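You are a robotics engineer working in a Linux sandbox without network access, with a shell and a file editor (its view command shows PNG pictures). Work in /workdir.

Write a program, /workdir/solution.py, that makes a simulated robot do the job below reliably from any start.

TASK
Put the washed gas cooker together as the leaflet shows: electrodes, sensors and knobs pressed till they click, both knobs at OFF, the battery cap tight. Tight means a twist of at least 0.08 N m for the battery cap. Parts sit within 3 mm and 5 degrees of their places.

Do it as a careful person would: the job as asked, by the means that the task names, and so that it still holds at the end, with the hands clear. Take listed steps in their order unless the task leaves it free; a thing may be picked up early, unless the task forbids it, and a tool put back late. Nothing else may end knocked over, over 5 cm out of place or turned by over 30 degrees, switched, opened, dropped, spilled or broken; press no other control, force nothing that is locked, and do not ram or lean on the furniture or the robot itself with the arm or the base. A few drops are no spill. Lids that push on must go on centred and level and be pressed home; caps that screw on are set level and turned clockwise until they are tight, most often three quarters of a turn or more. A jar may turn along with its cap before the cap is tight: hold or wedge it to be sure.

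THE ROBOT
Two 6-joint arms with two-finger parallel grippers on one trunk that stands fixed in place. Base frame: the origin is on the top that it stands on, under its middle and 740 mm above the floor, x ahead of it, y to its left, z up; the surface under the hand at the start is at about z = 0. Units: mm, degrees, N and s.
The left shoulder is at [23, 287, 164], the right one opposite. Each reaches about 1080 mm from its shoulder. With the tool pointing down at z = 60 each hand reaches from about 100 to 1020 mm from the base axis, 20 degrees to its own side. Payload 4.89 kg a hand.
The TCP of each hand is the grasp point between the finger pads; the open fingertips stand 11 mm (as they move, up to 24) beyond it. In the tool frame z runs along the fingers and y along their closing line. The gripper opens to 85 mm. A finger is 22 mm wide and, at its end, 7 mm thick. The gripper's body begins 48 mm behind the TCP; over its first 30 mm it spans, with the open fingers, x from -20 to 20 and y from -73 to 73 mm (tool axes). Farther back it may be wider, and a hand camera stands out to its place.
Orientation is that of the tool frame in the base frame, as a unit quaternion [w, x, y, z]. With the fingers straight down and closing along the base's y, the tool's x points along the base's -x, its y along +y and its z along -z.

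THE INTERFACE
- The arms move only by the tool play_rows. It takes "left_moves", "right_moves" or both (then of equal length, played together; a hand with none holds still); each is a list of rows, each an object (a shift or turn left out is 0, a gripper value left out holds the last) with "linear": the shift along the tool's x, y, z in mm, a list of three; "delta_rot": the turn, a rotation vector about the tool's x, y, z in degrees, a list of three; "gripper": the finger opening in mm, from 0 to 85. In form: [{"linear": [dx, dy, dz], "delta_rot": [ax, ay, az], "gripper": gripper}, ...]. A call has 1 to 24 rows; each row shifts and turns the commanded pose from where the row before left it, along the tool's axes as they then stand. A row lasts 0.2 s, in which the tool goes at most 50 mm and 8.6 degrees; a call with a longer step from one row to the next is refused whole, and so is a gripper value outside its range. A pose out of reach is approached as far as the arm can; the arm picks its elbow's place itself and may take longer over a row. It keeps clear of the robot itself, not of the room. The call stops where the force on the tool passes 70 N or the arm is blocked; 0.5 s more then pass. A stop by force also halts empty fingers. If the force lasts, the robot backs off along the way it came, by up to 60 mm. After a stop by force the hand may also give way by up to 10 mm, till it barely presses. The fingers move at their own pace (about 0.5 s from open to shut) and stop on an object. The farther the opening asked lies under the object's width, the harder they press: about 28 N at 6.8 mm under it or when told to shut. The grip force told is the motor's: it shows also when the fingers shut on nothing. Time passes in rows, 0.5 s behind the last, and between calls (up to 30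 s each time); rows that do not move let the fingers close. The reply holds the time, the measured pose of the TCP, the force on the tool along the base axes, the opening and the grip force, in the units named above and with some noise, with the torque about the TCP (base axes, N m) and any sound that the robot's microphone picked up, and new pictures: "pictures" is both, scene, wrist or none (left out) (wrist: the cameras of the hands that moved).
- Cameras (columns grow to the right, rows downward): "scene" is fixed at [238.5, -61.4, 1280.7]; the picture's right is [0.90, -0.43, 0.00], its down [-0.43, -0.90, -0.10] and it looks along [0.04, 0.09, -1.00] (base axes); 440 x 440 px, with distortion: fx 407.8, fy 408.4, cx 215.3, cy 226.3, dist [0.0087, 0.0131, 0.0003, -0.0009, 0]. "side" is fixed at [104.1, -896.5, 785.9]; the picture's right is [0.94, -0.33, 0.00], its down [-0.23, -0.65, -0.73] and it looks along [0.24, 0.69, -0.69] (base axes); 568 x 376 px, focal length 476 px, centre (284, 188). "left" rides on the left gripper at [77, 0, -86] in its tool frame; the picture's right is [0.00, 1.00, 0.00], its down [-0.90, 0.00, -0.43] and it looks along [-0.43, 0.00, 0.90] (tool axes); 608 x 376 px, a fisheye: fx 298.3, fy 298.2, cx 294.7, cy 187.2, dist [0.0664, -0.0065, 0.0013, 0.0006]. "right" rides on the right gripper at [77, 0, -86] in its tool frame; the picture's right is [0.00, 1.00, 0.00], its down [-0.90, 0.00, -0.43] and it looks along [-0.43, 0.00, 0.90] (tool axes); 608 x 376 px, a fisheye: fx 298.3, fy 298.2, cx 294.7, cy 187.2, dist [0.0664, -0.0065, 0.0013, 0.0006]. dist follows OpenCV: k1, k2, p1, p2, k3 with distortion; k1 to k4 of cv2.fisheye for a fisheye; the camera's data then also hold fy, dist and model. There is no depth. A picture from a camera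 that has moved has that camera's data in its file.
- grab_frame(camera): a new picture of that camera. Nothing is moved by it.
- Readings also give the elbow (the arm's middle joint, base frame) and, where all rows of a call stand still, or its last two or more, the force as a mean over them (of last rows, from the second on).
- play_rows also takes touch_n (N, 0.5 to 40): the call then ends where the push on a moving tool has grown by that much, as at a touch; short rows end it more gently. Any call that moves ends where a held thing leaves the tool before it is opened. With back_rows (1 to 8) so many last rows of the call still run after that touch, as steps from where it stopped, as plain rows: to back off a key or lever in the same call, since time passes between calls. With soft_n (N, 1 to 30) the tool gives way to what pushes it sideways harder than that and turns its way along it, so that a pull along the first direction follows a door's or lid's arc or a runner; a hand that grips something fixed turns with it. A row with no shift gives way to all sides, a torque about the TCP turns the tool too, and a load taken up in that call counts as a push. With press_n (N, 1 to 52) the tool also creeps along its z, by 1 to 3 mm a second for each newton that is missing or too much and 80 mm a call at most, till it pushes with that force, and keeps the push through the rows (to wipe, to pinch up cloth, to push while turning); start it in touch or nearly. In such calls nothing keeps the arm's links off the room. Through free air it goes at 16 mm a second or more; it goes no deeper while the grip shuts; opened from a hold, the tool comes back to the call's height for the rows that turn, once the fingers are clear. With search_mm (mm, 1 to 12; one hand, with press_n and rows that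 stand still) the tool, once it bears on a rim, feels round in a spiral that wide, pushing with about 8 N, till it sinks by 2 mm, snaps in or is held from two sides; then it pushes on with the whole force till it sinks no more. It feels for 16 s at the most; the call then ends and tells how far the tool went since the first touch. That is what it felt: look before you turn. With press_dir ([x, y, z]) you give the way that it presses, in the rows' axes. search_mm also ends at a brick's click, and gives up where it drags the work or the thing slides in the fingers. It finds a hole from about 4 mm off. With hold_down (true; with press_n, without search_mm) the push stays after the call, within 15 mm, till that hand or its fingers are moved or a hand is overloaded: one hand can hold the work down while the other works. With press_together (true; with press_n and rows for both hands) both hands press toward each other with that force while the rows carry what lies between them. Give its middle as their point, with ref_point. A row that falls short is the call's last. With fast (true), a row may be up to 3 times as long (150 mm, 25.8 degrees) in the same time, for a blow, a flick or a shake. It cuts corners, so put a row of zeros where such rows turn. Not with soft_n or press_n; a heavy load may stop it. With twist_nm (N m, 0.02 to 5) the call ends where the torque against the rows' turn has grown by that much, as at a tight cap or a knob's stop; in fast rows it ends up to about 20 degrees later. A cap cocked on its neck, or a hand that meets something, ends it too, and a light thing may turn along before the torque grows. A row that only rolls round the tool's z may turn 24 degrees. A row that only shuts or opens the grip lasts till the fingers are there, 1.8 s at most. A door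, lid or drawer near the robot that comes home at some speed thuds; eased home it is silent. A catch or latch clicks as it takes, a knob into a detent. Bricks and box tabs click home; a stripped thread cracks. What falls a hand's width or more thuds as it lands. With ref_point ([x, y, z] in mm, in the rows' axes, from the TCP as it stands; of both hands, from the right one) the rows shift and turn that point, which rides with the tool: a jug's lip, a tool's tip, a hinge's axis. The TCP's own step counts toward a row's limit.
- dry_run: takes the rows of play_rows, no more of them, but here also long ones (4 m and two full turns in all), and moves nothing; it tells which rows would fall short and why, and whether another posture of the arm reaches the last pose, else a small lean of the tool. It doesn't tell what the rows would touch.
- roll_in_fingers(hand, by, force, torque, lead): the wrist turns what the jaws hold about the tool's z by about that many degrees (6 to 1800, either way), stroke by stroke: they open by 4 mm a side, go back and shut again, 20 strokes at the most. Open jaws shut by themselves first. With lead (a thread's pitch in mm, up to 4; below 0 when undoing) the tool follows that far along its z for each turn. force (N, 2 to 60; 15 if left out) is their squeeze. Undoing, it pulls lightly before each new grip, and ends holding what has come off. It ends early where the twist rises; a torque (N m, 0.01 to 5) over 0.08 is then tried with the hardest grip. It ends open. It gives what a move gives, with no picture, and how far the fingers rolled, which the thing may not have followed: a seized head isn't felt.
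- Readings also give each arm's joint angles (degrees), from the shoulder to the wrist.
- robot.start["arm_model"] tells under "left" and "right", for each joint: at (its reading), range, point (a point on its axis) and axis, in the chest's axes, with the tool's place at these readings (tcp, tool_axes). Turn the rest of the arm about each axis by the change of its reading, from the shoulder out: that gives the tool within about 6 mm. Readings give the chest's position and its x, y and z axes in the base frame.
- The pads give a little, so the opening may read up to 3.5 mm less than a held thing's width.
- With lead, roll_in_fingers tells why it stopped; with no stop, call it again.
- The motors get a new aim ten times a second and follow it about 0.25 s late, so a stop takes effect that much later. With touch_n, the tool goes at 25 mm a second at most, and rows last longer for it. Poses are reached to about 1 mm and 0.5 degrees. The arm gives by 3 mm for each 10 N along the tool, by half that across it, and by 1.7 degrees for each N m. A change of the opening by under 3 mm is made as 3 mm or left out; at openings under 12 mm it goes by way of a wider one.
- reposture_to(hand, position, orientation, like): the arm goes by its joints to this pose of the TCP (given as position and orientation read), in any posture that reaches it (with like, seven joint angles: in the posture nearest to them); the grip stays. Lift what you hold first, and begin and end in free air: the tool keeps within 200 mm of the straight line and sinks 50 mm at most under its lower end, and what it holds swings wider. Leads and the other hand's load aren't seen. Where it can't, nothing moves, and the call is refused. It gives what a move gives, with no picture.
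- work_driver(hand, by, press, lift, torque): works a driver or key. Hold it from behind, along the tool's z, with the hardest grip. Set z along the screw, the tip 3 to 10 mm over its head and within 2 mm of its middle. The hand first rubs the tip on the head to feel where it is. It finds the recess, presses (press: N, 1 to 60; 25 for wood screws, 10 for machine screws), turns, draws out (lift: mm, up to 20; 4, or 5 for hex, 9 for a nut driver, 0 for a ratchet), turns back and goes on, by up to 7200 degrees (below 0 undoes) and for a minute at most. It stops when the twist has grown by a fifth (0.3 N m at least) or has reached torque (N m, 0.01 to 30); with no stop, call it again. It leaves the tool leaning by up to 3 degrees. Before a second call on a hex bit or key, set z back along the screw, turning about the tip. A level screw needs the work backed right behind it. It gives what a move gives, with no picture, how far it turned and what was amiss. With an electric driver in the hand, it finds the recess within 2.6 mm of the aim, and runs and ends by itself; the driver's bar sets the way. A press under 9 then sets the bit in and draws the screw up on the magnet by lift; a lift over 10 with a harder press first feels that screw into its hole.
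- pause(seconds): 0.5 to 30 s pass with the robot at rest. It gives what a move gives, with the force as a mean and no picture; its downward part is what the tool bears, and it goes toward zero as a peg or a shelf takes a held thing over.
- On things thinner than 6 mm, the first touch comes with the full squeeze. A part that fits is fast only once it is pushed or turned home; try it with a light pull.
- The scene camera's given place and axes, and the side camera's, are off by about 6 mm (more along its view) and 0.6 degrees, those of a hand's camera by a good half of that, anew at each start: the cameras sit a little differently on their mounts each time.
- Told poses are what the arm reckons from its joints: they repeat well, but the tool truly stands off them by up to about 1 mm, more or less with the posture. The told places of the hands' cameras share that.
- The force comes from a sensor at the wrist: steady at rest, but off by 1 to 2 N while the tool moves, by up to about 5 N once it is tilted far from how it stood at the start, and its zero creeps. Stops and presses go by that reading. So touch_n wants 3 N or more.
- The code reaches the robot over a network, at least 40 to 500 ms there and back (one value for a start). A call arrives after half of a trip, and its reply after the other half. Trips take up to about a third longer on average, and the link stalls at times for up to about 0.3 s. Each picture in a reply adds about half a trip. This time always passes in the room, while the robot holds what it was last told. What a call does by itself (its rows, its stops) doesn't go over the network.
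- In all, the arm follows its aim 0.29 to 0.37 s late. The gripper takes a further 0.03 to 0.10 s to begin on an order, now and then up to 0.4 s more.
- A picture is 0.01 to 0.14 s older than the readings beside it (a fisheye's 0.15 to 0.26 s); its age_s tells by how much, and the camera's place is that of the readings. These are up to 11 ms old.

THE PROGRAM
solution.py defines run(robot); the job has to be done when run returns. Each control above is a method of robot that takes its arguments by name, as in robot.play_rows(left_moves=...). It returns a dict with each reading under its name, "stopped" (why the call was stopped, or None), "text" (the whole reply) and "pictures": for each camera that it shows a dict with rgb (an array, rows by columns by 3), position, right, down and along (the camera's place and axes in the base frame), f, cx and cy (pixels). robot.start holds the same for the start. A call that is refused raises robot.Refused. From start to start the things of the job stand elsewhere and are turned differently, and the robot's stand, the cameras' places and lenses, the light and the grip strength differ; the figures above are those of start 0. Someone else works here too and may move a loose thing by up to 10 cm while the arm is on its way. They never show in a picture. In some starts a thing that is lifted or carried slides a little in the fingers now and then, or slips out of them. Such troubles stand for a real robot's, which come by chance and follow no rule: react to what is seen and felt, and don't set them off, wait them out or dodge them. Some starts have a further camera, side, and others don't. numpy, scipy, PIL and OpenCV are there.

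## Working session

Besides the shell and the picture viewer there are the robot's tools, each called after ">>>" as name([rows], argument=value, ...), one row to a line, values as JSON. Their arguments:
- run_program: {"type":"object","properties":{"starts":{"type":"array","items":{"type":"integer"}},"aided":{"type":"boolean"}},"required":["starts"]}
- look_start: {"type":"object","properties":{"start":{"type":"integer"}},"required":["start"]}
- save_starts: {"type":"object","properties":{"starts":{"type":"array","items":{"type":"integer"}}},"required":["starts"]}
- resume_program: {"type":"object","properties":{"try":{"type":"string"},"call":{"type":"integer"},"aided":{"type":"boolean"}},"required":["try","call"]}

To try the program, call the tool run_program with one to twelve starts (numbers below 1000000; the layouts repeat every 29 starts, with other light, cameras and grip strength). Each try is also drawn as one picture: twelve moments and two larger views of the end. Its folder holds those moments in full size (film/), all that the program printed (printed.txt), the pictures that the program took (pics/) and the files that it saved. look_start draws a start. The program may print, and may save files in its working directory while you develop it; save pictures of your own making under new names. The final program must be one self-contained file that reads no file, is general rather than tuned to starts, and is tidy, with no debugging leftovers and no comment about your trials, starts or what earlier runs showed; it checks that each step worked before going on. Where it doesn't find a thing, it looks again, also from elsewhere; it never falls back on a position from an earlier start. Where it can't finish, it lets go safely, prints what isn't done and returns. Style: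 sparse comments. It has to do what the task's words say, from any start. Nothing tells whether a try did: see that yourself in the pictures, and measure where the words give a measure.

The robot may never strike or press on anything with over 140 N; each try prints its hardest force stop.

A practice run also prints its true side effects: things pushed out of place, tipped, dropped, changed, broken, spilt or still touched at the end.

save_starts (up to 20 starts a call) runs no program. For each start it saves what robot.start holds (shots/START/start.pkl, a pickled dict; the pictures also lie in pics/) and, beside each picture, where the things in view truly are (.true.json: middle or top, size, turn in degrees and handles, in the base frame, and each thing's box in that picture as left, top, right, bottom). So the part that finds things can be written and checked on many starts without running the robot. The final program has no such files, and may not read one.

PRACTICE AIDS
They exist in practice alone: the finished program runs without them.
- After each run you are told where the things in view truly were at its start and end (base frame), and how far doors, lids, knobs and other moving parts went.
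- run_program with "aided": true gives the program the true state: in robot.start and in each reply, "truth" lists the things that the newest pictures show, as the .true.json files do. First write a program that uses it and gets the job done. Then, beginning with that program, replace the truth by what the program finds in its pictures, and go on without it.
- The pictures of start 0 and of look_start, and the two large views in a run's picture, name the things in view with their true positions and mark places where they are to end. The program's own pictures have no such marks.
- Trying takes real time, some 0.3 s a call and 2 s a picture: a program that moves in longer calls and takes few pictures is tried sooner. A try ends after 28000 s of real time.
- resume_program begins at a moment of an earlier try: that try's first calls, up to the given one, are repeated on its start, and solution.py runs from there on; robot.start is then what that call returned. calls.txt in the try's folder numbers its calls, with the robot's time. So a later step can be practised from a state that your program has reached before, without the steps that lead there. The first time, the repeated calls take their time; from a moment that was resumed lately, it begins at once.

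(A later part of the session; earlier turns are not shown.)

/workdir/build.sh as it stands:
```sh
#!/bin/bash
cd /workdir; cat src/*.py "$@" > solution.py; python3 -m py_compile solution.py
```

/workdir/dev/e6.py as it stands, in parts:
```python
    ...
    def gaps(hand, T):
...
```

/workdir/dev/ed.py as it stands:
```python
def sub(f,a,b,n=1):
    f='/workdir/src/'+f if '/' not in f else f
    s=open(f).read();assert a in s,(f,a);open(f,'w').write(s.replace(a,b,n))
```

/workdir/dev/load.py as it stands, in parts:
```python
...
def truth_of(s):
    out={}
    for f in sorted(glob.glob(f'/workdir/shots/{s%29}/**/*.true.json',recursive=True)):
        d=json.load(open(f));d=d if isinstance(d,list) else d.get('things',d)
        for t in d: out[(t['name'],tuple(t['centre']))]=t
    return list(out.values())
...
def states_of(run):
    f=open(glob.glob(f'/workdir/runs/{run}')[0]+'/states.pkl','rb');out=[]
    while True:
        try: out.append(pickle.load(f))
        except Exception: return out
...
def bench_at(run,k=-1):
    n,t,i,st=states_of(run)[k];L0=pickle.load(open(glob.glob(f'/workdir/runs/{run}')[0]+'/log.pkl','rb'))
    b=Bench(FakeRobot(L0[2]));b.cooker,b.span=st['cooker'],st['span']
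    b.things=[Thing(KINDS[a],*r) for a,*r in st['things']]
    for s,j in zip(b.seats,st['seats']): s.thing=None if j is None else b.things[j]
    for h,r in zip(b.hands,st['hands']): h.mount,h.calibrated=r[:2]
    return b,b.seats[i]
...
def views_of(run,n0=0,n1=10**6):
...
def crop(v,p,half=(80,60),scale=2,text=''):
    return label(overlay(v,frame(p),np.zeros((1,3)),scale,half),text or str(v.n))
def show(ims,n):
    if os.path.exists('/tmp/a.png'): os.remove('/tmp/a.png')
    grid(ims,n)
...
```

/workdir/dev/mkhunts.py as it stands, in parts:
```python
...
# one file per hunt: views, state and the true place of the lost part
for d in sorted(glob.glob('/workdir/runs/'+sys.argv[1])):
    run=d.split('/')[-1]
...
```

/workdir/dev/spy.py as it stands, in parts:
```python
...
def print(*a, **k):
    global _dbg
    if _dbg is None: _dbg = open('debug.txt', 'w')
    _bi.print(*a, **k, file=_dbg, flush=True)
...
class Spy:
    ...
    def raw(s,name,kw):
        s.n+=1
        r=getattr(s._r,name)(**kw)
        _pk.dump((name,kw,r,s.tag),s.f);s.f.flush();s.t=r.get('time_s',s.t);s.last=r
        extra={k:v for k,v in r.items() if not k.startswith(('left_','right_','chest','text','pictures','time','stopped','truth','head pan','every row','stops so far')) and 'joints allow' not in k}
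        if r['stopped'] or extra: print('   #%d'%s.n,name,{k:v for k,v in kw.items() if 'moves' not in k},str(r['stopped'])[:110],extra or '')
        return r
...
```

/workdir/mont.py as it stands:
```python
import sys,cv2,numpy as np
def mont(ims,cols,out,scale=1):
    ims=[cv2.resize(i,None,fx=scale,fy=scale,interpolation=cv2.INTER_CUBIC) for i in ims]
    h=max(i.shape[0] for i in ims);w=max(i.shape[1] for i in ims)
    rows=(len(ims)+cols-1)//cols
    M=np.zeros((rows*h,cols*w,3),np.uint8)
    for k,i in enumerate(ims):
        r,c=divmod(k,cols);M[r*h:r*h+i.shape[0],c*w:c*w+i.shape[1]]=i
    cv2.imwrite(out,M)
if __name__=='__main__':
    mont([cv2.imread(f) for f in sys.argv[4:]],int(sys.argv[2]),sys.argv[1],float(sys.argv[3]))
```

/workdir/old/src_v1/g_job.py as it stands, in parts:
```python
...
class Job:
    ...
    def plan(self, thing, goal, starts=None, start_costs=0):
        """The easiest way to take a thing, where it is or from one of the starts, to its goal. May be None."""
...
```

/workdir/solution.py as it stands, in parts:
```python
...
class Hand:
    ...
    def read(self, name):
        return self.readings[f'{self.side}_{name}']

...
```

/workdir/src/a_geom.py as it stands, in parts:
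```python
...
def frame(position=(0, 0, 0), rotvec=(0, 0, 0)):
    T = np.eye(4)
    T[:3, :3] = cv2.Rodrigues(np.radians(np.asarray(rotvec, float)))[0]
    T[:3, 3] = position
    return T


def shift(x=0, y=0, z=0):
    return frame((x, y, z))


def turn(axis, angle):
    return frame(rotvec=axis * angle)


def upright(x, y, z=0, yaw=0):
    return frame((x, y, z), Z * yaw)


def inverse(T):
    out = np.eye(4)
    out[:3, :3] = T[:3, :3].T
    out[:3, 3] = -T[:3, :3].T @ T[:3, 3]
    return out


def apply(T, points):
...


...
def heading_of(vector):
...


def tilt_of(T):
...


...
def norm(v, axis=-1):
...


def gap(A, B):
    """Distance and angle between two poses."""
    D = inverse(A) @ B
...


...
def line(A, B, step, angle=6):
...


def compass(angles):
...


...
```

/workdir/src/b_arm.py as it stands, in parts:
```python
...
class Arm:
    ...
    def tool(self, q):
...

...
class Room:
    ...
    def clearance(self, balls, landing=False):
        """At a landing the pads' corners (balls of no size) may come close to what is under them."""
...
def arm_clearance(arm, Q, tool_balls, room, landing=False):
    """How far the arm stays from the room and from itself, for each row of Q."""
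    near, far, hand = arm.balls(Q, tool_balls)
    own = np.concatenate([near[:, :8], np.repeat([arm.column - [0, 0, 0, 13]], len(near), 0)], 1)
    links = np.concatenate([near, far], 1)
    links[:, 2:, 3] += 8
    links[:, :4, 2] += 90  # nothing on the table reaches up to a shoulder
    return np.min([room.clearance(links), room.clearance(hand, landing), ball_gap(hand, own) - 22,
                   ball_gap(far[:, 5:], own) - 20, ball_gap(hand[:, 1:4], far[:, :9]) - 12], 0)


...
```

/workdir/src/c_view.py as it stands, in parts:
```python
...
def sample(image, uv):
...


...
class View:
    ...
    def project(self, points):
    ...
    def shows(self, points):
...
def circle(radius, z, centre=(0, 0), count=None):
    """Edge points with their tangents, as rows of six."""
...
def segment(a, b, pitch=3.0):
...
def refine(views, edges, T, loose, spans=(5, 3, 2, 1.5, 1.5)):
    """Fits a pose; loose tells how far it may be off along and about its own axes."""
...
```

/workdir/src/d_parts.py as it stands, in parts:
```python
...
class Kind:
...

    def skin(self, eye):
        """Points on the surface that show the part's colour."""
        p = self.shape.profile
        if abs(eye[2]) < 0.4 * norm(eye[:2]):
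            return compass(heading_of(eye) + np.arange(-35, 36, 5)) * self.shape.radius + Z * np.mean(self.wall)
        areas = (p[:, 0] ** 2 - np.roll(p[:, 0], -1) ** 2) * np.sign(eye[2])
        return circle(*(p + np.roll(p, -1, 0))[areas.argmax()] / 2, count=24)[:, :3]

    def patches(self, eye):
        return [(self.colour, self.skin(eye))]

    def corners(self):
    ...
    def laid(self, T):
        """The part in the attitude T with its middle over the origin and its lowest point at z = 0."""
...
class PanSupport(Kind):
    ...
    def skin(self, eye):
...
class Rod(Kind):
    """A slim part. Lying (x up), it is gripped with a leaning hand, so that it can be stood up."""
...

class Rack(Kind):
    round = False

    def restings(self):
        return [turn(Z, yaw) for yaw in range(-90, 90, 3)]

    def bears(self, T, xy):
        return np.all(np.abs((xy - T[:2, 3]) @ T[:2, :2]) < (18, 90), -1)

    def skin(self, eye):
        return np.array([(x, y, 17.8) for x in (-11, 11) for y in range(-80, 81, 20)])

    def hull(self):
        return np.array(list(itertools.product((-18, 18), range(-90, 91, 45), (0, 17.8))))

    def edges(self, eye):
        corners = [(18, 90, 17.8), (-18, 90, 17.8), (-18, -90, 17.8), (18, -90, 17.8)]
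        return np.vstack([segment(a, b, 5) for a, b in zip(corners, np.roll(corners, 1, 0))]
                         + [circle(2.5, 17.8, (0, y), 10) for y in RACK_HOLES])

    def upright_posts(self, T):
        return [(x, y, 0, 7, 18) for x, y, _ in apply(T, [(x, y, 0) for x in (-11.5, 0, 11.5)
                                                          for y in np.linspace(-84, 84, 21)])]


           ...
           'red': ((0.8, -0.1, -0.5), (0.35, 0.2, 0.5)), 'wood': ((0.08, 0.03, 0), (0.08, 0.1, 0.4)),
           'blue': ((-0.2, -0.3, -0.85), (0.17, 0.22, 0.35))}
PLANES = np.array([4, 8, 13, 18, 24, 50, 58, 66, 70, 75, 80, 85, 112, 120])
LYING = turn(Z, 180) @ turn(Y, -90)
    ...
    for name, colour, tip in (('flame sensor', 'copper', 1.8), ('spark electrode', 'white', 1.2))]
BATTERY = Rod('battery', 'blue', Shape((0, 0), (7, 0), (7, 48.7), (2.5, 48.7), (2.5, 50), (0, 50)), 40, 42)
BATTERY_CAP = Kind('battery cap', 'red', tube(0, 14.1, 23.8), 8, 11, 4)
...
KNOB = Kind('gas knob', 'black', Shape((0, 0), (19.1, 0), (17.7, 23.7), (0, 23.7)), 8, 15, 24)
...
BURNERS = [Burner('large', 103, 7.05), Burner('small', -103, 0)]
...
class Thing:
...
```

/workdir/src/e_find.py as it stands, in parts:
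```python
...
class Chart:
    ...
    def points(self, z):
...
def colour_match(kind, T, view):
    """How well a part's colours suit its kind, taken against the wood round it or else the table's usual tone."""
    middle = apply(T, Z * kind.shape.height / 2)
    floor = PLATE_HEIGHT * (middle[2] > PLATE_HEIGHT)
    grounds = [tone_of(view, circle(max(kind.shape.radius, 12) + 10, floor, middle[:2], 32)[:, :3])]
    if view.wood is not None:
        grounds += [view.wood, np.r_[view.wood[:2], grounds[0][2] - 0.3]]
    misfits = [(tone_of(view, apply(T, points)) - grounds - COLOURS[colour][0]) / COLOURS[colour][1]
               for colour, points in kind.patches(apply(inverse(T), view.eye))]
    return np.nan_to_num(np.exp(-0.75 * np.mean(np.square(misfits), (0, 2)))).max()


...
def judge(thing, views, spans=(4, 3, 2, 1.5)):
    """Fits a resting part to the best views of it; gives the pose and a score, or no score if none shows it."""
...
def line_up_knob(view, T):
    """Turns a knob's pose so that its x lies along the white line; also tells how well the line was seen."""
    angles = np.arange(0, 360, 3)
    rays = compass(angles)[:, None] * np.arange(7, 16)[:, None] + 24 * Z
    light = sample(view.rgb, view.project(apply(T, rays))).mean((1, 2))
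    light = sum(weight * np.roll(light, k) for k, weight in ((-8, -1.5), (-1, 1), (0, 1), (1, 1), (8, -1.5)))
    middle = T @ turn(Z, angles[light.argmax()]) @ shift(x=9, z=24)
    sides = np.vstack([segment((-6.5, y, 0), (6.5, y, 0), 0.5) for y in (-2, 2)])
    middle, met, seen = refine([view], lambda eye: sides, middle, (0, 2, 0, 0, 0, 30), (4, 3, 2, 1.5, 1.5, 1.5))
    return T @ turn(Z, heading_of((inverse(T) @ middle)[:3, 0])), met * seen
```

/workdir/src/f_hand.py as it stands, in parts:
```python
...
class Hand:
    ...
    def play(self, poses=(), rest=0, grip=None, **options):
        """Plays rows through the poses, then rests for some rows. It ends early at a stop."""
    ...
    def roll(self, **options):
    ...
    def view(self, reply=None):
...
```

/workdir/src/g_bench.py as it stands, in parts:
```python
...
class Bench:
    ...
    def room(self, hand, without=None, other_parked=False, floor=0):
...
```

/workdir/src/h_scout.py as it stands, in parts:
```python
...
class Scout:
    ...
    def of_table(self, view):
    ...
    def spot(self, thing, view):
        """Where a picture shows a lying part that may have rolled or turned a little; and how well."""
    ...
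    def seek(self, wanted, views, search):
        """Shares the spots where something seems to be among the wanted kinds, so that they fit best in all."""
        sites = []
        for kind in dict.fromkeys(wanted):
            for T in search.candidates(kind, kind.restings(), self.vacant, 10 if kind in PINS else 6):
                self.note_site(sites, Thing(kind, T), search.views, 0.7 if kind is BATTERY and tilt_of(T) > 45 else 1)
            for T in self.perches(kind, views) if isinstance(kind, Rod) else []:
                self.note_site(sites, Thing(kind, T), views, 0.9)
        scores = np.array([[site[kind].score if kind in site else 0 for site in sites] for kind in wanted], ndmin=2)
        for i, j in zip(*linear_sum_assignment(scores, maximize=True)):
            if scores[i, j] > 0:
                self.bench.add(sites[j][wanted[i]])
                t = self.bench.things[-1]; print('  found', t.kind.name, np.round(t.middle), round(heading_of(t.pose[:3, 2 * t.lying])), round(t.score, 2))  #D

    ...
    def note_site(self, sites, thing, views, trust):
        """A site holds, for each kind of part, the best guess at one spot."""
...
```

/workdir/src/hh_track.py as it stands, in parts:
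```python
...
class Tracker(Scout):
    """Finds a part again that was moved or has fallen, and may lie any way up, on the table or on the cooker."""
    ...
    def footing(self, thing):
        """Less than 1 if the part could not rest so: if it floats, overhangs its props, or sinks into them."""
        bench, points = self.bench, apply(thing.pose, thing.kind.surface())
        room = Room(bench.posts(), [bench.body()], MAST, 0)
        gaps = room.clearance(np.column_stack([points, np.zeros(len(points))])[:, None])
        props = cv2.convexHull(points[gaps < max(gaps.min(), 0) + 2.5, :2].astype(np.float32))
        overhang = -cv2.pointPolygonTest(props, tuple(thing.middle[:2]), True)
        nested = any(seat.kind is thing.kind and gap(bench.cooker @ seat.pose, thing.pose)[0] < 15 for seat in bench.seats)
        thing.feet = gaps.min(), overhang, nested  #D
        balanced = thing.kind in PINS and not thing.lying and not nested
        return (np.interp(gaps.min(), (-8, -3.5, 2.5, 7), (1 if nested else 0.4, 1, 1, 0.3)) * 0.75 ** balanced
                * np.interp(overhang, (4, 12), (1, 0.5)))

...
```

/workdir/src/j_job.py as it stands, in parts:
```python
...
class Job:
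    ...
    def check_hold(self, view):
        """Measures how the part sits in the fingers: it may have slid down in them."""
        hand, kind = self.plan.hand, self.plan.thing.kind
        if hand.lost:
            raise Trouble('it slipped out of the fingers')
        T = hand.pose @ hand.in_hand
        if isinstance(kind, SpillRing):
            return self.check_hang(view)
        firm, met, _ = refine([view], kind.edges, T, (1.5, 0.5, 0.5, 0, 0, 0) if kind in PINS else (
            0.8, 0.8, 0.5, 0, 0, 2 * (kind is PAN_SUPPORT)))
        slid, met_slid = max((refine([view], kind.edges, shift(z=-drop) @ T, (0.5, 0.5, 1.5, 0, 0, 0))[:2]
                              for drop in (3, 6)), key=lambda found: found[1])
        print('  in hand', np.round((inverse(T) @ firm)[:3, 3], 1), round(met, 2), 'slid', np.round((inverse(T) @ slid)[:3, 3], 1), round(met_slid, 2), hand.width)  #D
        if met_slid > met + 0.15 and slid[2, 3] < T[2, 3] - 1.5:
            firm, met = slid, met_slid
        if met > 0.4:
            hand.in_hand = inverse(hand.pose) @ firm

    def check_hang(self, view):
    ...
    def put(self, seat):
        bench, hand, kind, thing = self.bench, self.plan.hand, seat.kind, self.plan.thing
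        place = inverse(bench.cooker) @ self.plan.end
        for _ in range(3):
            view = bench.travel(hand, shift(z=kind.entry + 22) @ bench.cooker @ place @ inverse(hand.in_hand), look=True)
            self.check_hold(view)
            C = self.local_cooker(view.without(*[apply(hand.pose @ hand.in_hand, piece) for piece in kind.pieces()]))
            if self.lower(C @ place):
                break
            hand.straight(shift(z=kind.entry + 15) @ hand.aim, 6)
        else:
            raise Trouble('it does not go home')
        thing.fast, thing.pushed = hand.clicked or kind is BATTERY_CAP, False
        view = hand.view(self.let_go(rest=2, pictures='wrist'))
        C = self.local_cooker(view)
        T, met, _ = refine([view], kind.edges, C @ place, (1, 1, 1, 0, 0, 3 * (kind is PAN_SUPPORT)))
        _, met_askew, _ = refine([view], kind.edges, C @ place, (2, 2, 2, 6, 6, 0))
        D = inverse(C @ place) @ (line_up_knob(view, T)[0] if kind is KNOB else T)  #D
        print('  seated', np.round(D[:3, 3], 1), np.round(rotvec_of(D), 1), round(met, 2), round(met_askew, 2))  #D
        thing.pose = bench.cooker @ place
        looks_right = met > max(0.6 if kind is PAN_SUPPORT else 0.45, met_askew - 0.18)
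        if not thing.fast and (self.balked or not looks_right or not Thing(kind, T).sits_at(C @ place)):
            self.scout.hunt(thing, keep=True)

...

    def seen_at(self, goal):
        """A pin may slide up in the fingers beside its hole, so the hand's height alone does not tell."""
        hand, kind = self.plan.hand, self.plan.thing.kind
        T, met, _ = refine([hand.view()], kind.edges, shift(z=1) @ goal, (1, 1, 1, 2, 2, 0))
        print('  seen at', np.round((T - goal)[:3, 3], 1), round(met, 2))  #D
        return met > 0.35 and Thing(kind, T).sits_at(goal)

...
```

```bash
cd /workdir && cat > dev/t40.py <<'E'
import sys; sys.path.insert(0,'/workdir/dev')
from load import *
np.set_printoptions(suppress=True,precision=1,linewidth=220)
ims=[]
for s in sys.argv[1:]:
    run=f'021_start{s}';S=states_of(run);ks=[x for x in S if x[2]>=17]
    V=views_of(run,ks[0][0],ks[-1][0]);C=ks[-1][3]['cooker']
    for v in V:
        for i,b in enumerate(BURNERS):
            G=C@frame(b.stem+9.6*Z,180*Z)
            if norm((v.tool[:3,3]-G[:3,3])[:2])<60 and v.tool[2,3]<170:
                held=v.width<42
                T0=shift(z=37*held)@G
                T,met,_=refine([v],KNOB.edges,T0,(1,1,1,0,0,0))
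                T2,seen=line_up_knob(v,T)
                e=heading_of((inverse(G)@T2)[:3,0])
                print(run,i,v.n,'held' if held else 'free',round(v.width,1),(inverse(T0)@T)[:3,3],round(met,2),'yaw',round(e,1),round(seen,2))
                ims.append(crop(v,apply(T,Z*20),(70,55),2,f'{s}:{v.n} {e:.1f}'))
show(ims[:16],4)
E
python3 dev/t40.py 25 23 22 27 20 17 18 21 24 26 28
```

```text
021_start25 0 336 held 38.9 [ 0.5 -0.6 -1. ] 0.78 yaw 4.8 0.49
021_start25 0 341 free 52.1 [ 1.1 -0.3  1.2] 0.76 yaw 5.6 0.99
021_start25 1 350 held 37.9 [ 0.8 -0.2 -1. ] 0.46 yaw 1.0 0.99
021_start25 1 357 free 51.1 [-0.6  0.6  1.7] 0.74 yaw 0.3 0.97
021_start23 0 301 held 38.0 [0.6 0.1 0.7] 0.74 yaw 0.1 0.98
021_start23 0 307 free 51.2 [-0.8  0.7  0.7] 0.55 yaw 0.4 0.99
021_start23 1 315 held 38.8 [-1.   0.4 -2.6] 0.74 yaw -3.4 0.98
021_start23 1 322 free 51.6 [ 0.4 -1.   0.4] 0.72 yaw -3.5 0.99
021_start22 0 346 held 39.1 [-0.3  0.   0.5] 0.6 yaw 4.1 0.86
021_start22 0 352 free 51.1 [ 0.6 -0.   0.8] 0.67 yaw 1.2 0.94
021_start22 1 359 held 38.8 [-0.2 -0.3  1.9] 0.99 yaw -7.2 0.55
021_start22 1 365 free 51.1 [-0.5 -0.2  2.5] 0.84 yaw -2.4 0.5
021_start27 0 309 held 38.0 [ 0.5 -0.6 -0. ] 0.58 yaw 0.1 0.5
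021_start27 0 314 free 51.2 [ 0.8 -1.3  1.6] 0.65 yaw 1.1 0.92
021_start27 1 331 held 38.0 [0.7 0.6 0.5] 0.69 yaw -0.8 0.5
021_start27 1 338 free 51.2 [ 2.  -1.3  1.5] 0.7 yaw 0.5 0.96
021_start20 0 305 held 39.3 [0.  0.3 1.7] 0.7 yaw -0.1 0.5
021_start20 0 312 free 50.8 [2.  0.1 1.5] 0.68 yaw 1.9 0.99
021_start20 1 319 held 38.1 [ 0.4 -0.1  2.3] 0.79 yaw -2.9 0.7
021_start20 1 325 free 51.7 [-0.1  0.2  1. ] 0.95 yaw 0.3 0.99
021_start17 0 315 held 38.0 [0.5 0.6 1.2] 0.64 yaw -0.3 0.5
021_start17 0 320 free 51.3 [2.  0.3 1.4] 0.67 yaw 0.2 0.99
021_start17 1 327 held 38.0 [-0.3  0.3  1.9] 0.94 yaw -1.8 0.84
021_start17 1 332 free 50.8 [-0.3 -0.6  0.3] 0.59 yaw 0.6 0.99
021_start18 0 320 held 39.2 [1.4 0.5 0.7] 0.59 yaw 0.2 0.99
021_start18 0 325 free 51.3 [1.4 0.6 1. ] 0.7 yaw 0.6 0.99
021_start18 1 332 held 39.2 [-0.3  0.5  3.2] 0.74 yaw -2.6 0.82
021_start18 1 337 free 50.8 [-0.8  0.6  2.7] 0.98 yaw -0.3 0.89
021_start21 0 303 held 37.9 [ 0.6 -0.8  0. ] 0.7 yaw -0.8 0.5
021_start21 0 308 free 50.9 [2.2 0.2 1.8] 0.7 yaw -0.8 0.54
021_start21 1 317 held 39.1 [ 0.2  0.7 -0.4] 0.64 yaw -0.5 0.5
021_start21 1 322 free 52.0 [1.6 0.8 2.5] 0.87 yaw -0.4 0.98
021_start24 0 302 held 39.0 [ 0.3 -0.1  0.7] 0.75 yaw 0.3 0.87
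021_start24 0 307 free 51.2 [ 1.3 -0.1  1.1] 0.69 yaw 0.3 0.99
021_start24 1 316 held 38.1 [ 1.1 -0.2 -0.2] 0.8 yaw 0.6 0.98
021_start24 1 321 free 51.2 [1.1 0.7 0.3] 0.83 yaw -0.6 0.99
021_start26 0 311 held 38.0 [ 0.7 -0.8  0.1] 0.44 yaw 0.7 0.95
021_start26 0 316 free 51.2 [0.9 0.7 0.9] 0.64 yaw -0.9 0.99
021_start26 1 323 held 39.3 [-1.2 -0.9  1.4] 0.54 yaw -1.1 0.91
021_start26 1 328 free 51.2 [-0.7  0.5  1.9] 0.7 yaw 0.8 0.98
021_start28 0 380 held 39.3 [0.4 0.3 0.3] 0.58 yaw -2.6 0.78
021_start28 0 385 free 51.2 [0.8 0.1 1.2] 0.54 yaw 0.1 0.99
021_start28 1 392 held 38.0 [ 1.3 -0.1  1.7] 0.86 yaw 0.1 0.49
021_start28 1 399 free 51.5 [ 0.9 -0.4  2.3] 0.84 yaw -0.5 0.57
```

View /tmp/a.png

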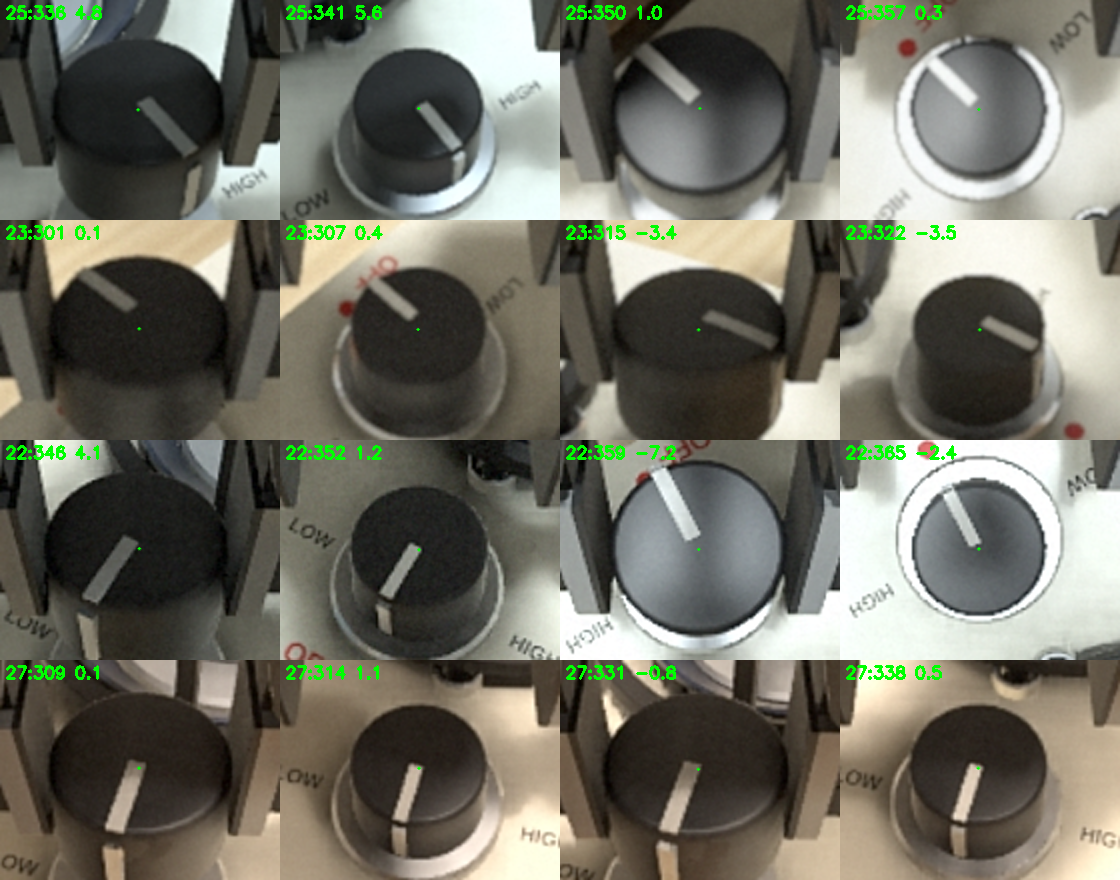

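```bash
cd /workdir && cp -r src old/src_v5 && cat > /tmp/e.py <<'E'
import sys; sys.path.insert(0,'/workdir/dev')
from ed import sub
sub('src/e_find.py','''    angles = np.arange(0, 360, 3)
    rays = compass(angles)[:, None] * np.arange(7, 16)[:, None] + 24 * Z
    light = sample(view.rgb, view.project(apply(T, rays))).mean((1, 2))
    light = sum(weight * np.roll(light, k) for k, weight in ((-8, -1.5), (-1, 1), (0, 1), (1, 1), (8, -1.5)))
    middle = T @ turn(Z, angles[light.argmax()]) @ shift(x=9, z=24)
    sides = np.vstack([segment((-6.5, y, 0), (6.5, y, 0), 0.5) for y in (-2, 2)])
    middle, met, seen = refine([view], lambda eye: sides, middle, (0, 2, 0, 0, 0, 30), (4, 3, 2, 1.5, 1.5, 1.5))
''','''    guesses = [T @ turn(Z, angle) @ shift(9, aside, 24) for angle in range(0, 360, 3) for aside in range(-3, 4)]
    spots = np.array([(x, y, 0) for x in range(-6, 7, 2) for y in (-3.2, -1.1, 1.1, 3.2)])
    rgb = sample(view.rgb, view.project(np.array([apply(guess, spots) for guess in guesses])))
    light = np.log(rgb.mean(-1) + 10).reshape(len(guesses), -1, 4)
    middle = guesses[np.minimum(light[..., 1] - light[..., 0], light[..., 2] - light[..., 3]).sum(1).argmax()]
    sides = np.vstack([segment((-6.5, y, 0), (6.5, y, 0), 0.5) for y in (-2, 2)])
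    middle, met, seen = refine([view], lambda eye: sides, middle, (0, 2, 3, 0, 0, 30), (4, 3, 2, 1.5, 1.5, 1.5))
''')
E
cat dev/ed.py; python3 /tmp/e.py; python3 dev/t40.py 25 23 22 27 20 17 18 21 24 26 28 | awk '{printf "%s %s %s %s|", $3,$4,$(NF-1),$NF} /free/{print ""}'
```

```text
def sub(f,a,b,n=1):
    f='/workdir/src/'+f if '/' not in f else f
    s=open(f).read();assert a in s,(f,a);open(f,'w').write(s.replace(a,b,n))
336 held 5.5 0.98|341 free 5.6 0.99|
350 held 0.4 0.99|357 free 0.6 0.97|
301 held 0.7 0.93|307 free 0.4 0.99|
315 held -4.1 0.98|322 free -3.5 0.99|
346 held 2.4 0.99|352 free 1.9 0.99|
359 held -3.0 0.5|365 free -1.3 0.93|
309 held -0.4 0.97|314 free -0.4 1.0|
331 held -0.8 0.95|338 free -1.1 1.0|
305 held 1.0 0.91|312 free 0.9 0.99|
319 held -0.2 0.99|325 free 0.3 0.99|
315 held -0.2 0.91|320 free 0.2 0.99|
327 held 0.4 0.99|332 free 0.7 0.99|
320 held 0.3 0.99|325 free 0.6 0.99|
332 held -0.5 0.98|337 free -0.2 0.88|
303 held 0.1 0.86|308 free -2.0 0.99|
317 held -0.6 0.99|322 free -0.5 0.98|
302 held -0.6 0.98|307 free 0.3 0.99|
316 held 0.8 0.98|321 free -0.6 0.99|
311 held -0.1 0.97|316 free -0.7 0.99|
323 held -0.4 0.97|328 free 0.5 0.98|
380 held -0.2 0.99|385 free 0.0 0.99|
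392 held 0.0 0.99|399 free -0.0 0.98|
```

```bash
cd /workdir && cat > /tmp/e.py <<'E'
import sys; sys.path.insert(0,'/workdir/dev')
from ed import sub
sub('j_job.py','''        if met > 0.4:
            hand.in_hand = inverse(hand.pose) @ firm
''','''        T = firm if met > 0.4 else T
        if kind is KNOB:
            turned, seen = line_up_knob(view, T)
            print('  line in hand', round(gap(T, turned)[1], 1), round(seen, 2))  #D
            T = turned if seen > 0.6 and gap(T, turned)[1] < 25 else T
        hand.in_hand = inverse(hand.pose) @ T
''')
sub('j_job.py','''        thing.fast, thing.pushed = hand.clicked or kind is BATTERY_CAP, False
''','''        thing.fast, thing.pushed = hand.clicked or kind is BATTERY_CAP, False
        if kind is KNOB:
            self.turn_to_off(C @ place)
''')
sub('j_job.py','''    def seen_at(self, goal):''','''    def turn_to_off(self, goal):
        """Turns a knob that has gone on a little askew until its line points at OFF."""
        hand = self.plan.hand
        for _ in range(2):
            T, seen = line_up_knob(hand.view(), goal)
            error = heading_of((inverse(goal) @ T)[:3, 0])
            print('  off by', round(error, 1), round(seen, 2))  #D
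            if seen < 0.7 or not 2.8 < abs(error) < 30:
                return
            hand.play(line(hand.aim, goal @ turn(Z, -error) @ inverse(goal) @ hand.aim, 2, 2), twist_nm=0.4)

    def seen_at(self, goal):''')
sub('b_arm.py','''    links[:, 2:, 3] += 8
''','''    links[:, 2:, 3] += 8
    links[:, 17:22, 3] += 32  # the end of the forearm dips when a leaning hand presses
''')
sub('d_parts.py','''    def patches(self, eye):
        return [(self.colour, self.skin(eye))]
''','''    def patches(self, eye, lying):
        return [(self.colour, self.skin(eye))]
''')
sub('d_parts.py','''    def skin(self, eye):
        spots = compass(heading_of(eye) + np.array([-25, 0, 25])) * self.shape.radius
        return np.vstack([spots + Z * z for z in (17, 20, 23, 26)])

    def patches(self, eye):
        top = circle(self.shape.radius * 0.7, self.shape.profile[:, 1][-4], count=12)[:, :3]
        flank = [(self.colour, self.skin(eye))] * int(eye[2] < 5 * norm(eye[:2]))
        return flank + [('white' if self is BATTERY else self.colour, top)] * int(eye[2] > 2 * norm(eye[:2]))
''','''    def skin(self, eye, heights=(17, 20, 23, 26)):
        spots = compass(heading_of(eye) + np.array([-25, 0, 25])) * self.shape.radius
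        return np.vstack([spots + Z * z for z in heights])

    def patches(self, eye, lying):
        top = circle(self.shape.radius * 0.7, self.shape.profile[:, 1][-4], count=12)[:, :3]
        flank = [(self.colour, self.skin(eye))] * int(eye[2] < 5 * norm(eye[:2]))
        return flank + [('white' if self is BATTERY else self.colour, top)] * int(eye[2] > 2 * norm(eye[:2]))
''')
sub('d_parts.py','''class Rack(Kind):''','''class Battery(Rod):
    """Blue, with a white band at its plus end, which belongs on top."""

    def edges(self, eye):
        band = circle(self.shape.radius, 34)
        return np.vstack([super().edges(eye), band[np.sum(band[:, :2] * (eye - band[:, :3])[:, :2], 1) > norm(eye)]])

    def patches(self, eye, lying):
        if lying:
            return [('bright blue', self.skin(eye, (6, 13, 20, 27))), ('white', self.skin(eye, (39, 42, 45)))]
        return super().patches(eye, lying)


class Rack(Kind):''')
sub('d_parts.py',"BATTERY = Rod(","BATTERY = Battery(")
sub('d_parts.py',"""           'blue': ((-0.2, -0.3, -0.85), (0.17, 0.22, 0.35))}""","""           'blue': ((-0.2, -0.3, -0.85), (0.17, 0.22, 0.35)), 'bright blue': ((-0.5, -0.5, -0.5), (0.2, 0.15, 0.4))}""")
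sub('e_find.py',"kind.patches(apply(inverse(T), view.eye))]","kind.patches(apply(inverse(T), view.eye), 50 < tilt_of(T) < 130)]")
sub('hh_track.py','''        gaps = room.clearance(np.column_stack([points, np.zeros(len(points))])[:, None])
''','''        gaps, sunk = (room.clearance(np.column_stack([points - drop * Z, 0 * points[:, 0]])[:, None]) for drop in (0, 3))
        floating = gaps[(sunk < gaps - 1) | (gaps < -2)].min(initial=7)
''')
sub('hh_track.py','''        return (np.interp(gaps.min(), (-8, -3.5, 2.5, 7), (1 if nested else 0.4, 1, 1, 0.3)) * 0.75 ** balanced
                * np.interp(overhang, (4, 12), (1, 0.5)))''','''        return (np.interp(gaps.min(), (-8, -3.5), (1 if nested else 0.4, 1)) * np.interp(floating, (2.5, 7), (1, 0.3))
                * np.interp(overhang, (4, 12), (1, 0.5)) * 0.75 ** balanced)''')
E
python3 /tmp/e.py; sed -n 1,93p src/a_geom.py | grep -n "def line" -A8; cat dev/heval.py dev/hshow.py; ls dev; cat > /tmp/t.py <<'E'
import sys; sys.path.insert(0,'/workdir/dev')
from load import *
np.set_printoptions(suppress=True,precision=1,linewidth=200)
run='021_start25';b,_=bench_at(run,0);sc=Tracker(b)
V={v.n:v for v in views_of(run,276,331)}
for n,p in((276,(286,-24)),(284,(289,-22)),(316,(170,35)),(319,(165,42))):
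    T,met,_=refine([sc.of_table(V[n])],BATTERY.edges,shift(*p),(3,3,0,0,0,0),(8,5,3,2,1.5,1.5));print(n,T[:3,3],round(met,2))
run='021_start19';b,_=bench_at(run,0);sc=Tracker(b)
V={v.n:v for v in views_of(run,385,440)}
for n,p,a in((406,(150,37),55),(407,(152,37),55),(420,(150,17),60),(421,(150,17),60),(434,(150,-3),60),(395,(264,-122),45)):
    if n not in V: continue
    for f in (0,180):
        T,met=sc.spot(Thing(BATTERY,upright(*p,0,a+f)@BATTERY.laid(LYING)),V[n]);print(n,T[:3,3],round(met,2),np.array(judge.last[0])*100,np.array(judge.last[2])*100)
E
python3 /tmp/t.py
```

```text
82:def line(A, B, step, angle=6):
83-    far, turned = gap(A, B)
84-    n = int(max(1, np.ceil(far / step), np.ceil(turned / angle)))
85-    return [between(A, B, (i + 1) / n) for i in range(n)]
86-
87-
88-def compass(angles):
89-    a = np.radians(np.asarray(angles, float))
90-    return np.stack([np.cos(a), np.sin(a), 0 * a], -1)
import os;os.environ['OMP_NUM_THREADS']='1';os.environ['OPENBLAS_NUM_THREADS']='1'
import sys,time,builtins; sys.path.insert(0,'/workdir/dev')
import load
from load import *
from multiprocessing import Pool
cv2.setNumThreads(1);load.print=lambda *a,**k:None
for a in sys.argv[3:]: exec(a,load.__dict__)
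def one(o):
    h=hunt(o[0]+'_e');t0=time.process_time();F=Tracker(h['bench']).fallen(h['k'],h['views'],h['spot'][:2])
    return o,[(t.pose,t.middle,t.score,getattr(t,'why',None),getattr(t,'each',None)) for t in F],time.process_time()-t0
S=[o for o in pk('/workdir/hunts/set.pkl') if re.search(sys.argv[2],o[0]+' '+o[1])]
with Pool(2) as p: R=p.map(one,S,1)
pickle.dump(R,open('/tmp/'+sys.argv[1]+'.pk','wb'))
import sys; sys.path.insert(0,'/workdir/dev')
from load import *
np.set_printoptions(suppress=True,linewidth=200)
R=pk('/tmp/'+sys.argv[1]+'.pk');good=[];bad=[];lim=float(sys.argv[2]) if len(sys.argv)>2 else .3
def f(c): return f'{c[1].round()} t{tilt_of(c[0]):.0f} {c[2]:.2f} {c[3]}' if c else '-'
for (nm,k,T,inside),F,dt in R:
    def right(c): return any(norm(c[1]+c[0][:3,2]*26*(k=='pan support')-p)<9+(k=='pan support')*8 and (t is None or min(abs(tilt_of(c[0])-t),abs(180-tilt_of(c[0])-t))<20) for p,t in T)
    def near(c): return any(norm(c[1]-p)<25+25*(k=='pan support') for p,t in T)
    g=next((c for c in F if right(c)),None);b=next((c for c in F if not near(c)),None);gs=g[2] if g else 0;bs=b[2] if b else 0
    if inside: good.append(gs)
    bad.append(bs)
    if inside and (gs<.42 or not right(F[0])): print('MISS',nm[4:],k,[(p,t) for p,t in T][0],f(g),'| top',f(F[0]) if F and F[0] is not g else '')
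    if bs>lim: print('FP  ',nm[4:],k,f(b),round(gs,2))
print('true',np.percentile(good,[0,5,10,25,50]).round(2),len(good),'false',np.percentile(bad,[50,75,90,95,100]).round(2),len(bad),'cpu',np.mean([r[2] for r in R]).round(1))
base0.py
body.pkl
brief.sh
e1.py
e2.py
e3.py
e4.py
e5.py
e6.py
e7.py
ed.py
exp_common.py
geo.py
heval.py
hpic.py
hset.py
hshow.py
inhand.py
known0.py
load.py
m_body.py
m_parts.py
m_parts2.py
mkdata.py
mkhunts.py
mounts0.pkl
pics.py
selfhits.pkl
show.sh
spy.py
story.py
sv.py
t1.py
t10.py
t11.py
t12.py
t13.py
t14.py
t15.py
t16.py
t17.py
t18.py
t19.py
t2.py
t20.py
t21.py
t22.py
t23.py
t24.py
t25.py
t26.py
t27.py
t28.py
t29.py
t3.py
t30.py
t31.py
t32.py
t33.py
t34.py
t35.py
t36.py
t37.py
t38.py
t39.py
t4.py
t40.py
t5.py
t6.py
t7.py
t8.py
t9.py
t_fk.py
276 [289.6 -22.7   0. ] 0.52
284 [289.3 -22.8   0. ] 0.75
316 [172.4  30.9   0. ] 0.27
319 [165.6  41.8  -0. ] 0.82
406 [164.5  58.3   7. ] 0.82 [82.1  0. ] [0.]
406 [164.5  58.3   7. ] 0.82 [82.1  0. ] [0.]
407 [164.7  58.2   7. ] 0.83 [83.3  0. ] [0.]
407 [164.7  58.2   7. ] 0.83 [83.3  0. ] [0.]
420 [138.3  -3.6   7. ] 0.6 [59.6  1.2] [0.]
420 [138.3  -3.6   7. ] 0.6 [59.6  1.2] [0.]
421 [138.3  -3.7   7. ] 0.63 [ 0.6 63. ] [63.5]
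421 [138.3  -3.7   7. ] 0.63 [ 0.6 63. ] [63.5]
434 [162.5  18.    7. ] 0.79 [78.8  0. ] [0.]
434 [162.5  18.    7. ] 0.79 [78.8  0. ] [0.]
```

```bash
cd /workdir && sed -n 1,48p runs/021_start28/debug.txt | cut -c1-160 | grep -v "^  found [a-eg-r]" ; sed -n '/^== 0 flame sensor 1/,/^== 2/p' runs/021_start28/debug.txt | cut -c1-160 | grep -v "#[0-9]* play" | head -50; cat > /tmp/t.py <<'E'
import sys; sys.path.insert(0,'/workdir/dev')
from load import *
run='021_start28';ims=[]
for t in truth_of(28):
    if 'sensor' in t['name'] or 'elec' in t['name']: print(t['name'],t['centre'],t.get('yaw'))
p=np.array((237,-138,15.))
V=[v for v in views_of(run,1,45) if v.shows(p[None])[0]]
V=sorted(V,key=lambda v:norm(v.eye-p))[:8]
show([crop(v,p,(70,55),2,f'{v.n}') for v in V],4)
E
python3 /tmp/t.py
```

```text
calibrated right [438.7 -80.8  61.5] [-1.22 -0.63  5.12 -0.    0.02  0.02] 0.69 0.81
calibrated left [439.  -80.6  61.5] [-0.48  2.69 -0.22 -0.07  0.07  0.06] 0.67 0.83
  found small spill ring [ 401. -392.    7.] 0 0.67
  found small burner head [126. 285.  10.] 0 0.72
  found small flame ring [ 399. -630.    6.] 0 0.85
  found small burner cap [332. 454.   7.] 0 0.72
  found flame sensor [ 275. -261.    4.] 89 0.66
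  found flame sensor [ 239. -139.   26.] 1 0.43
  found spark electrode [260.  74.   4.] -122 0.67
  found spark electrode [ 184. -121.    4.] 99 0.63
  missing [] 20
  found flame sensor [ 241. -136.   22.] 61 0.32
  missing [] 1
== 0 flame sensor 0 # 33 175.5
  plan shift left [ 241. -136.   22.] tilt 90 0.0 9 55 [155.  92.  -0.] 27.9 [444. 191.   4.] 90
  look [ 232.3 -137.9   22.2] [12.8 92.3] 0.15 [0.89 0.16] False
  hunt examine flame sensor [ 241. -136.   22.] 4 # 39 cpu 39
  fallen? [ 236. -139.   24.] tilt 152 0.25 [ 0.41  2.39  0.45 -5.1  -1.72  0.    0.28]
  fallen? [ 237. -145.   24.] tilt 147 0.23 [ 0.32  2.4   0.47 -4.05 -2.17  0.    0.46]
  fallen? [ 242. -109.   29.] tilt 41 0.22 [ 0.27  2.4   0.48 -2.74  1.67  0.    0.38]
  hunt verify flame sensor [ 236. -139.   24.] 8 # 44 cpu 49
  fallen? [ 236. -136.   24.] tilt 21 0.3 [ 0.46  4.81  0.68 -2.72 -2.28  0.    0.  ]
  fallen? [ 237. -140.   25.] tilt 10 0.29 [ 0.55  4.79  0.42 -4.04 -2.87  0.    0.  ]
  fallen? [ 248. -138.   31.] tilt 134 0.19 [0.28 4.81 0.42 1.47 5.29 0.   0.6 ]
  hunt verify flame sensor [ 242. -109.   29.] 12 # 49 cpu 56
  fallen? [ 239. -139.   25.] tilt 0 0.25 [ 0.71  4.71  0.32 -6.02 -3.86  0.    0.  ]
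  fallen? [ 237. -136.   21.] tilt 12 0.25 [ 0.5   4.77  0.68 -5.35 -3.61  0.    0.  ]
  fallen? [ 248. -134.   28.] tilt 129 0.23 [ 0.29  4.72  0.48 -0.5   2.49  0.    0.6 ]
  hunt comb flame sensor [ 241. -136.   22.] 11 # 61 cpu 64
  fallen? [   2. -339.    5.] tilt 83 0.13 [ 0.23  1.2   0.33  0.22 -2.96  0.    0.05]
  fallen? [ 115. -323.    4.] tilt 90 0.13 [ 0.19  3.6   0.3  -0.5  -3.8   0.    0.07]
  fallen? [ 117. -251.    8.] tilt 111 0.1 [0.15 3.72 0.28 0.52 4.69 0.   0.17]
  fallen? [62. -3.  1.] tilt 90 0.28 [ 0.59  1.59  0.08 -3.94 -4.4   0.    0.4 ]
  fallen? [ -56. -177.    6.] tilt 97 0.17 [ 0.33  1.2   0.22  1.27 -2.54  0.    0.33]
  fallen? [ -60. -190.    6.] tilt 79 0.16 [ 0.3   1.2   0.26 -2.37 -3.98  0.    0.02]
== 0 flame sensor 1 # 111 656.2
  plan shift left [ 275. -261.    4.] tilt 90 5.0 33 55 [-180.    1.    0.] 44.4 [142. -26.   4.] 90
  look [ 274.6 -278.1    4.4] [0.8 1.7] 0.58 [1.14 0.51] False
  at [-0.4  0.2  1.1] [ 0.5 -0.6  1.1]
  shut [ 0.3 -0.  -0.1] [-0.1 -0.3  0.6] 32.7
  lifted [ 0.  -0.3  0.8] 32.7 50
  set down [ 0.4  0.2 -0.2] [-0.1 -0.9  1.1] 32.7
== 0 flame sensor 2 # 126 713.8
  plan direct right [150. -41.   4.] tilt 90 1.7 9 55 [-143.   82.   32.] 15.6 [509.  -7.  68.] 0
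  look [136.5 -28.8   4.4] [5.8 0.9] 0.66 [1.42 0.63] False
  at [0.6 0.1 0.6] [-0.8  0.   1. ]
  shut [0.6 0.1 0.5] [-0.7  0.1  0.7] 8.9
  lifted [-1.1  0.2 -0.7] 8.9 50
  in hand [ 0.3  0.2 -0. ] 0.53 slid [-0.4  0.1 -1.3] 0.51 8.9
  cooker [-0.1 -0.4  0.1] [ 0.03  0.06 -0.26] 0.72 0.31
  down [0.2 0.6 6.8] [-2.9 -0.3 -0.6] 8.9 False
  pressed [-0.7  3.  -1.3] [-1.7  0.5  0.1] 8.9 True
  cooker [-0.1 -0.2  0.2] [ 0.01  0.09 -0.2 ] 0.69 0.48
  seated [-0.3  0.1  0.1] [-0. -0.  0.] 0.5 0.63
== 1 flame sensor 0 # 140 765.6
  found flame sensor [ 239. -139.   26.] 1 0.46
  missing [] 21
flame sensor: it had to be sought
== 1 flame sensor 1 # 167 887.7
  plan direct left [ 239. -139.   26.] tilt 0 0.0 9 55 [ 88. 157.  -0.] 9.4 [ 497. -208.   68.] 0
  look [ 239.3 -138.8    9. ] [1. 0.] 0.8  False
  at [-0.7  0.1  0. ] [ 0.5 -0.3  0.6]
  shut [-0.7  0.1  0. ] [ 0.4 -0.5  1. ] 8.9
  lifted [ 0.4 -0.8 -0.2] 8.9 50
  in hand [ 0.3 -0.3  0.2] 0.51 slid [ 0.4 -0.3 -1.1] 0.49 8.9
  cooker [-0.4 -0.2  0.3] [-0.04  0.02  0.05] 0.62 0.42
  down [ 0.1 -0.2  2.1] [-0.2 -0.3  1.7] 8.9 False
  pressed [ 0.6 -0.7 -2.7] [-1.3  1.  22. ] 8.9 True
  cooker [-0.4 -0.1 -0.1] [-0.04  0.02  0.04] 0.6 0.43
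  seated [ 0.4 -0.2 -0.1] [ 0. -0.  0.] 0.69 0.71
== 2 spark electrode 0 # 180 928.3
white spark electrode [260.0, 75.0, 5.0] 59.0
copper flame sensor [239.0, -139.0, 26.0] -89.0
```

View /tmp/a.png

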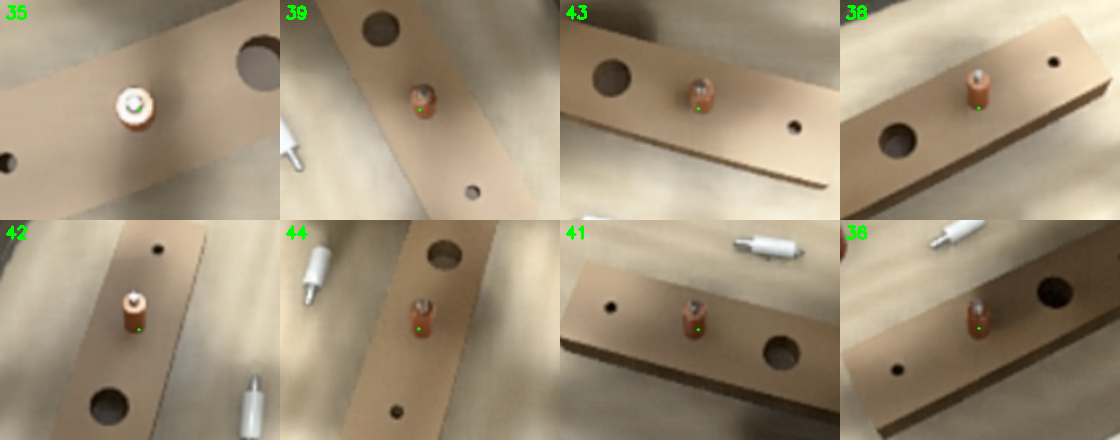

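```bash
cd /workdir && sed -i "s#for d in sorted(glob.glob('/workdir/runs/'+sys.argv\[1\]))#for a in sys.argv[1:] for d in sorted(glob.glob('/workdir/runs/'+a))#" dev/t41.py; time python3 dev/t41.py '018_start*' '021_start*' 2>&1 | cut -c1-260
```

```text
018_start10 21 min 0.59 [] || 21 min 0.60 []
018_start11 21 min 0.46 ['flame sensor[ 95. 144.   4.]0.46'] || 21 min 0.47 ['flame sensor[ 95. 144.   4.]0.47', 'spark electrod[648. 410.   4.]0.76']
018_start12 21 min 0.62 [] || 21 min 0.63 []
018_start13 21 min 0.52 [] || 21 min 0.53 []
018_start14 21 min 0.63 [] || 21 min 0.63 []
018_start15 21 min 0.57 [] || 21 min 0.58 []
018_start16 21 min 0.57 [] || 21 min 0.57 []
018_start3 21 min 0.53 [] || 21 min 0.54 []
018_start5 21 min 0.55 [] || 21 min 0.57 []
018_start7 21 min 0.52 [] || 21 min 0.53 []
018_start8 21 min 0.41 ['spark electrod[ 199. -429.   25.]0.41'] || 21 min 0.57 ['spark electrod[127. 120.  13.]0.57']
018_start9 21 min 0.36 ['flame sensor[234. 527.  26.]0.36', 'spark electrod[165. 595.   4.]0.47'] || 21 min 0.37 ['flame sensor[234. 527.  26.]0.37', 'spark electrod[165. 595.   4.]0.47']
021_start17 21 min 0.50 [] || 21 min 0.51 []
021_start18 21 min 0.52 [] || 21 min 0.52 []
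021_start19 21 min 0.48 ['spark electrod[279.  35.   4.]0.48'] || 21 min 0.48 ['spark electrod[279.  35.   4.]0.48']
021_start20 21 min 0.55 [] || 21 min 0.61 []
021_start21 21 min 0.64 [] || 21 min 0.64 []
021_start22 21 min 0.47 ['small flame ri[ 158. -554.    6.]0.47'] || 21 min 0.47 ['small flame ri[ 158. -554.    6.]0.47']
021_start23 21 min 0.54 [] || 21 min 0.54 []
021_start24 21 min 0.54 [] || 21 min 0.54 []
021_start25 21 min 0.55 [] || 21 min 0.55 []
021_start26 21 min 0.48 ['spark electrod[289. 160.   4.]0.48'] || 21 min 0.48 ['spark electrod[289. 160.   4.]0.48']
021_start27 21 min 0.51 [] || 21 min 0.51 []
021_start28 21 min 0.41 ['flame sensor[ 239. -139.   26.]0.41'] || 21 min 0.41 ['flame sensor[ 239. -139.   26.]0.41']
real	9m20.066s
user	17m45.373s
sys	0m23.078s
```

```bash
cd /workdir && cat > /tmp/e.py <<'E'
import sys; sys.path.insert(0,'/workdir/dev')
from ed import sub
sub('h_scout.py',"self.note_site(sites, Thing(kind, T), views, 0.9)","self.note_site(sites, Thing(kind, T), views, 0.9 if tilt_of(T) > 45 else 1.05)")
sub('/workdir/dev/spy.py',"and 'joints allow' not in k}","and 'joints allow' not in k and 'hardest' not in k}\n        if 'leant' in r.get('text',''): _bi.print('LEANT',s.n,s.tag)")
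E
python3 /tmp/e.py; ./build.sh dev/spy.py; python3 -c "import ast;ast.parse(open('solution.py').read())"; ls /tmp/*.pk; (python3 dev/heval.py foot . > /tmp/foot.log 2>&1 &)
```

```text
/tmp/r1.pk
/tmp/r2.pk
/tmp/r3.pk
/tmp/r4.pk
/tmp/r5.pk
/tmp/stems.pk
```

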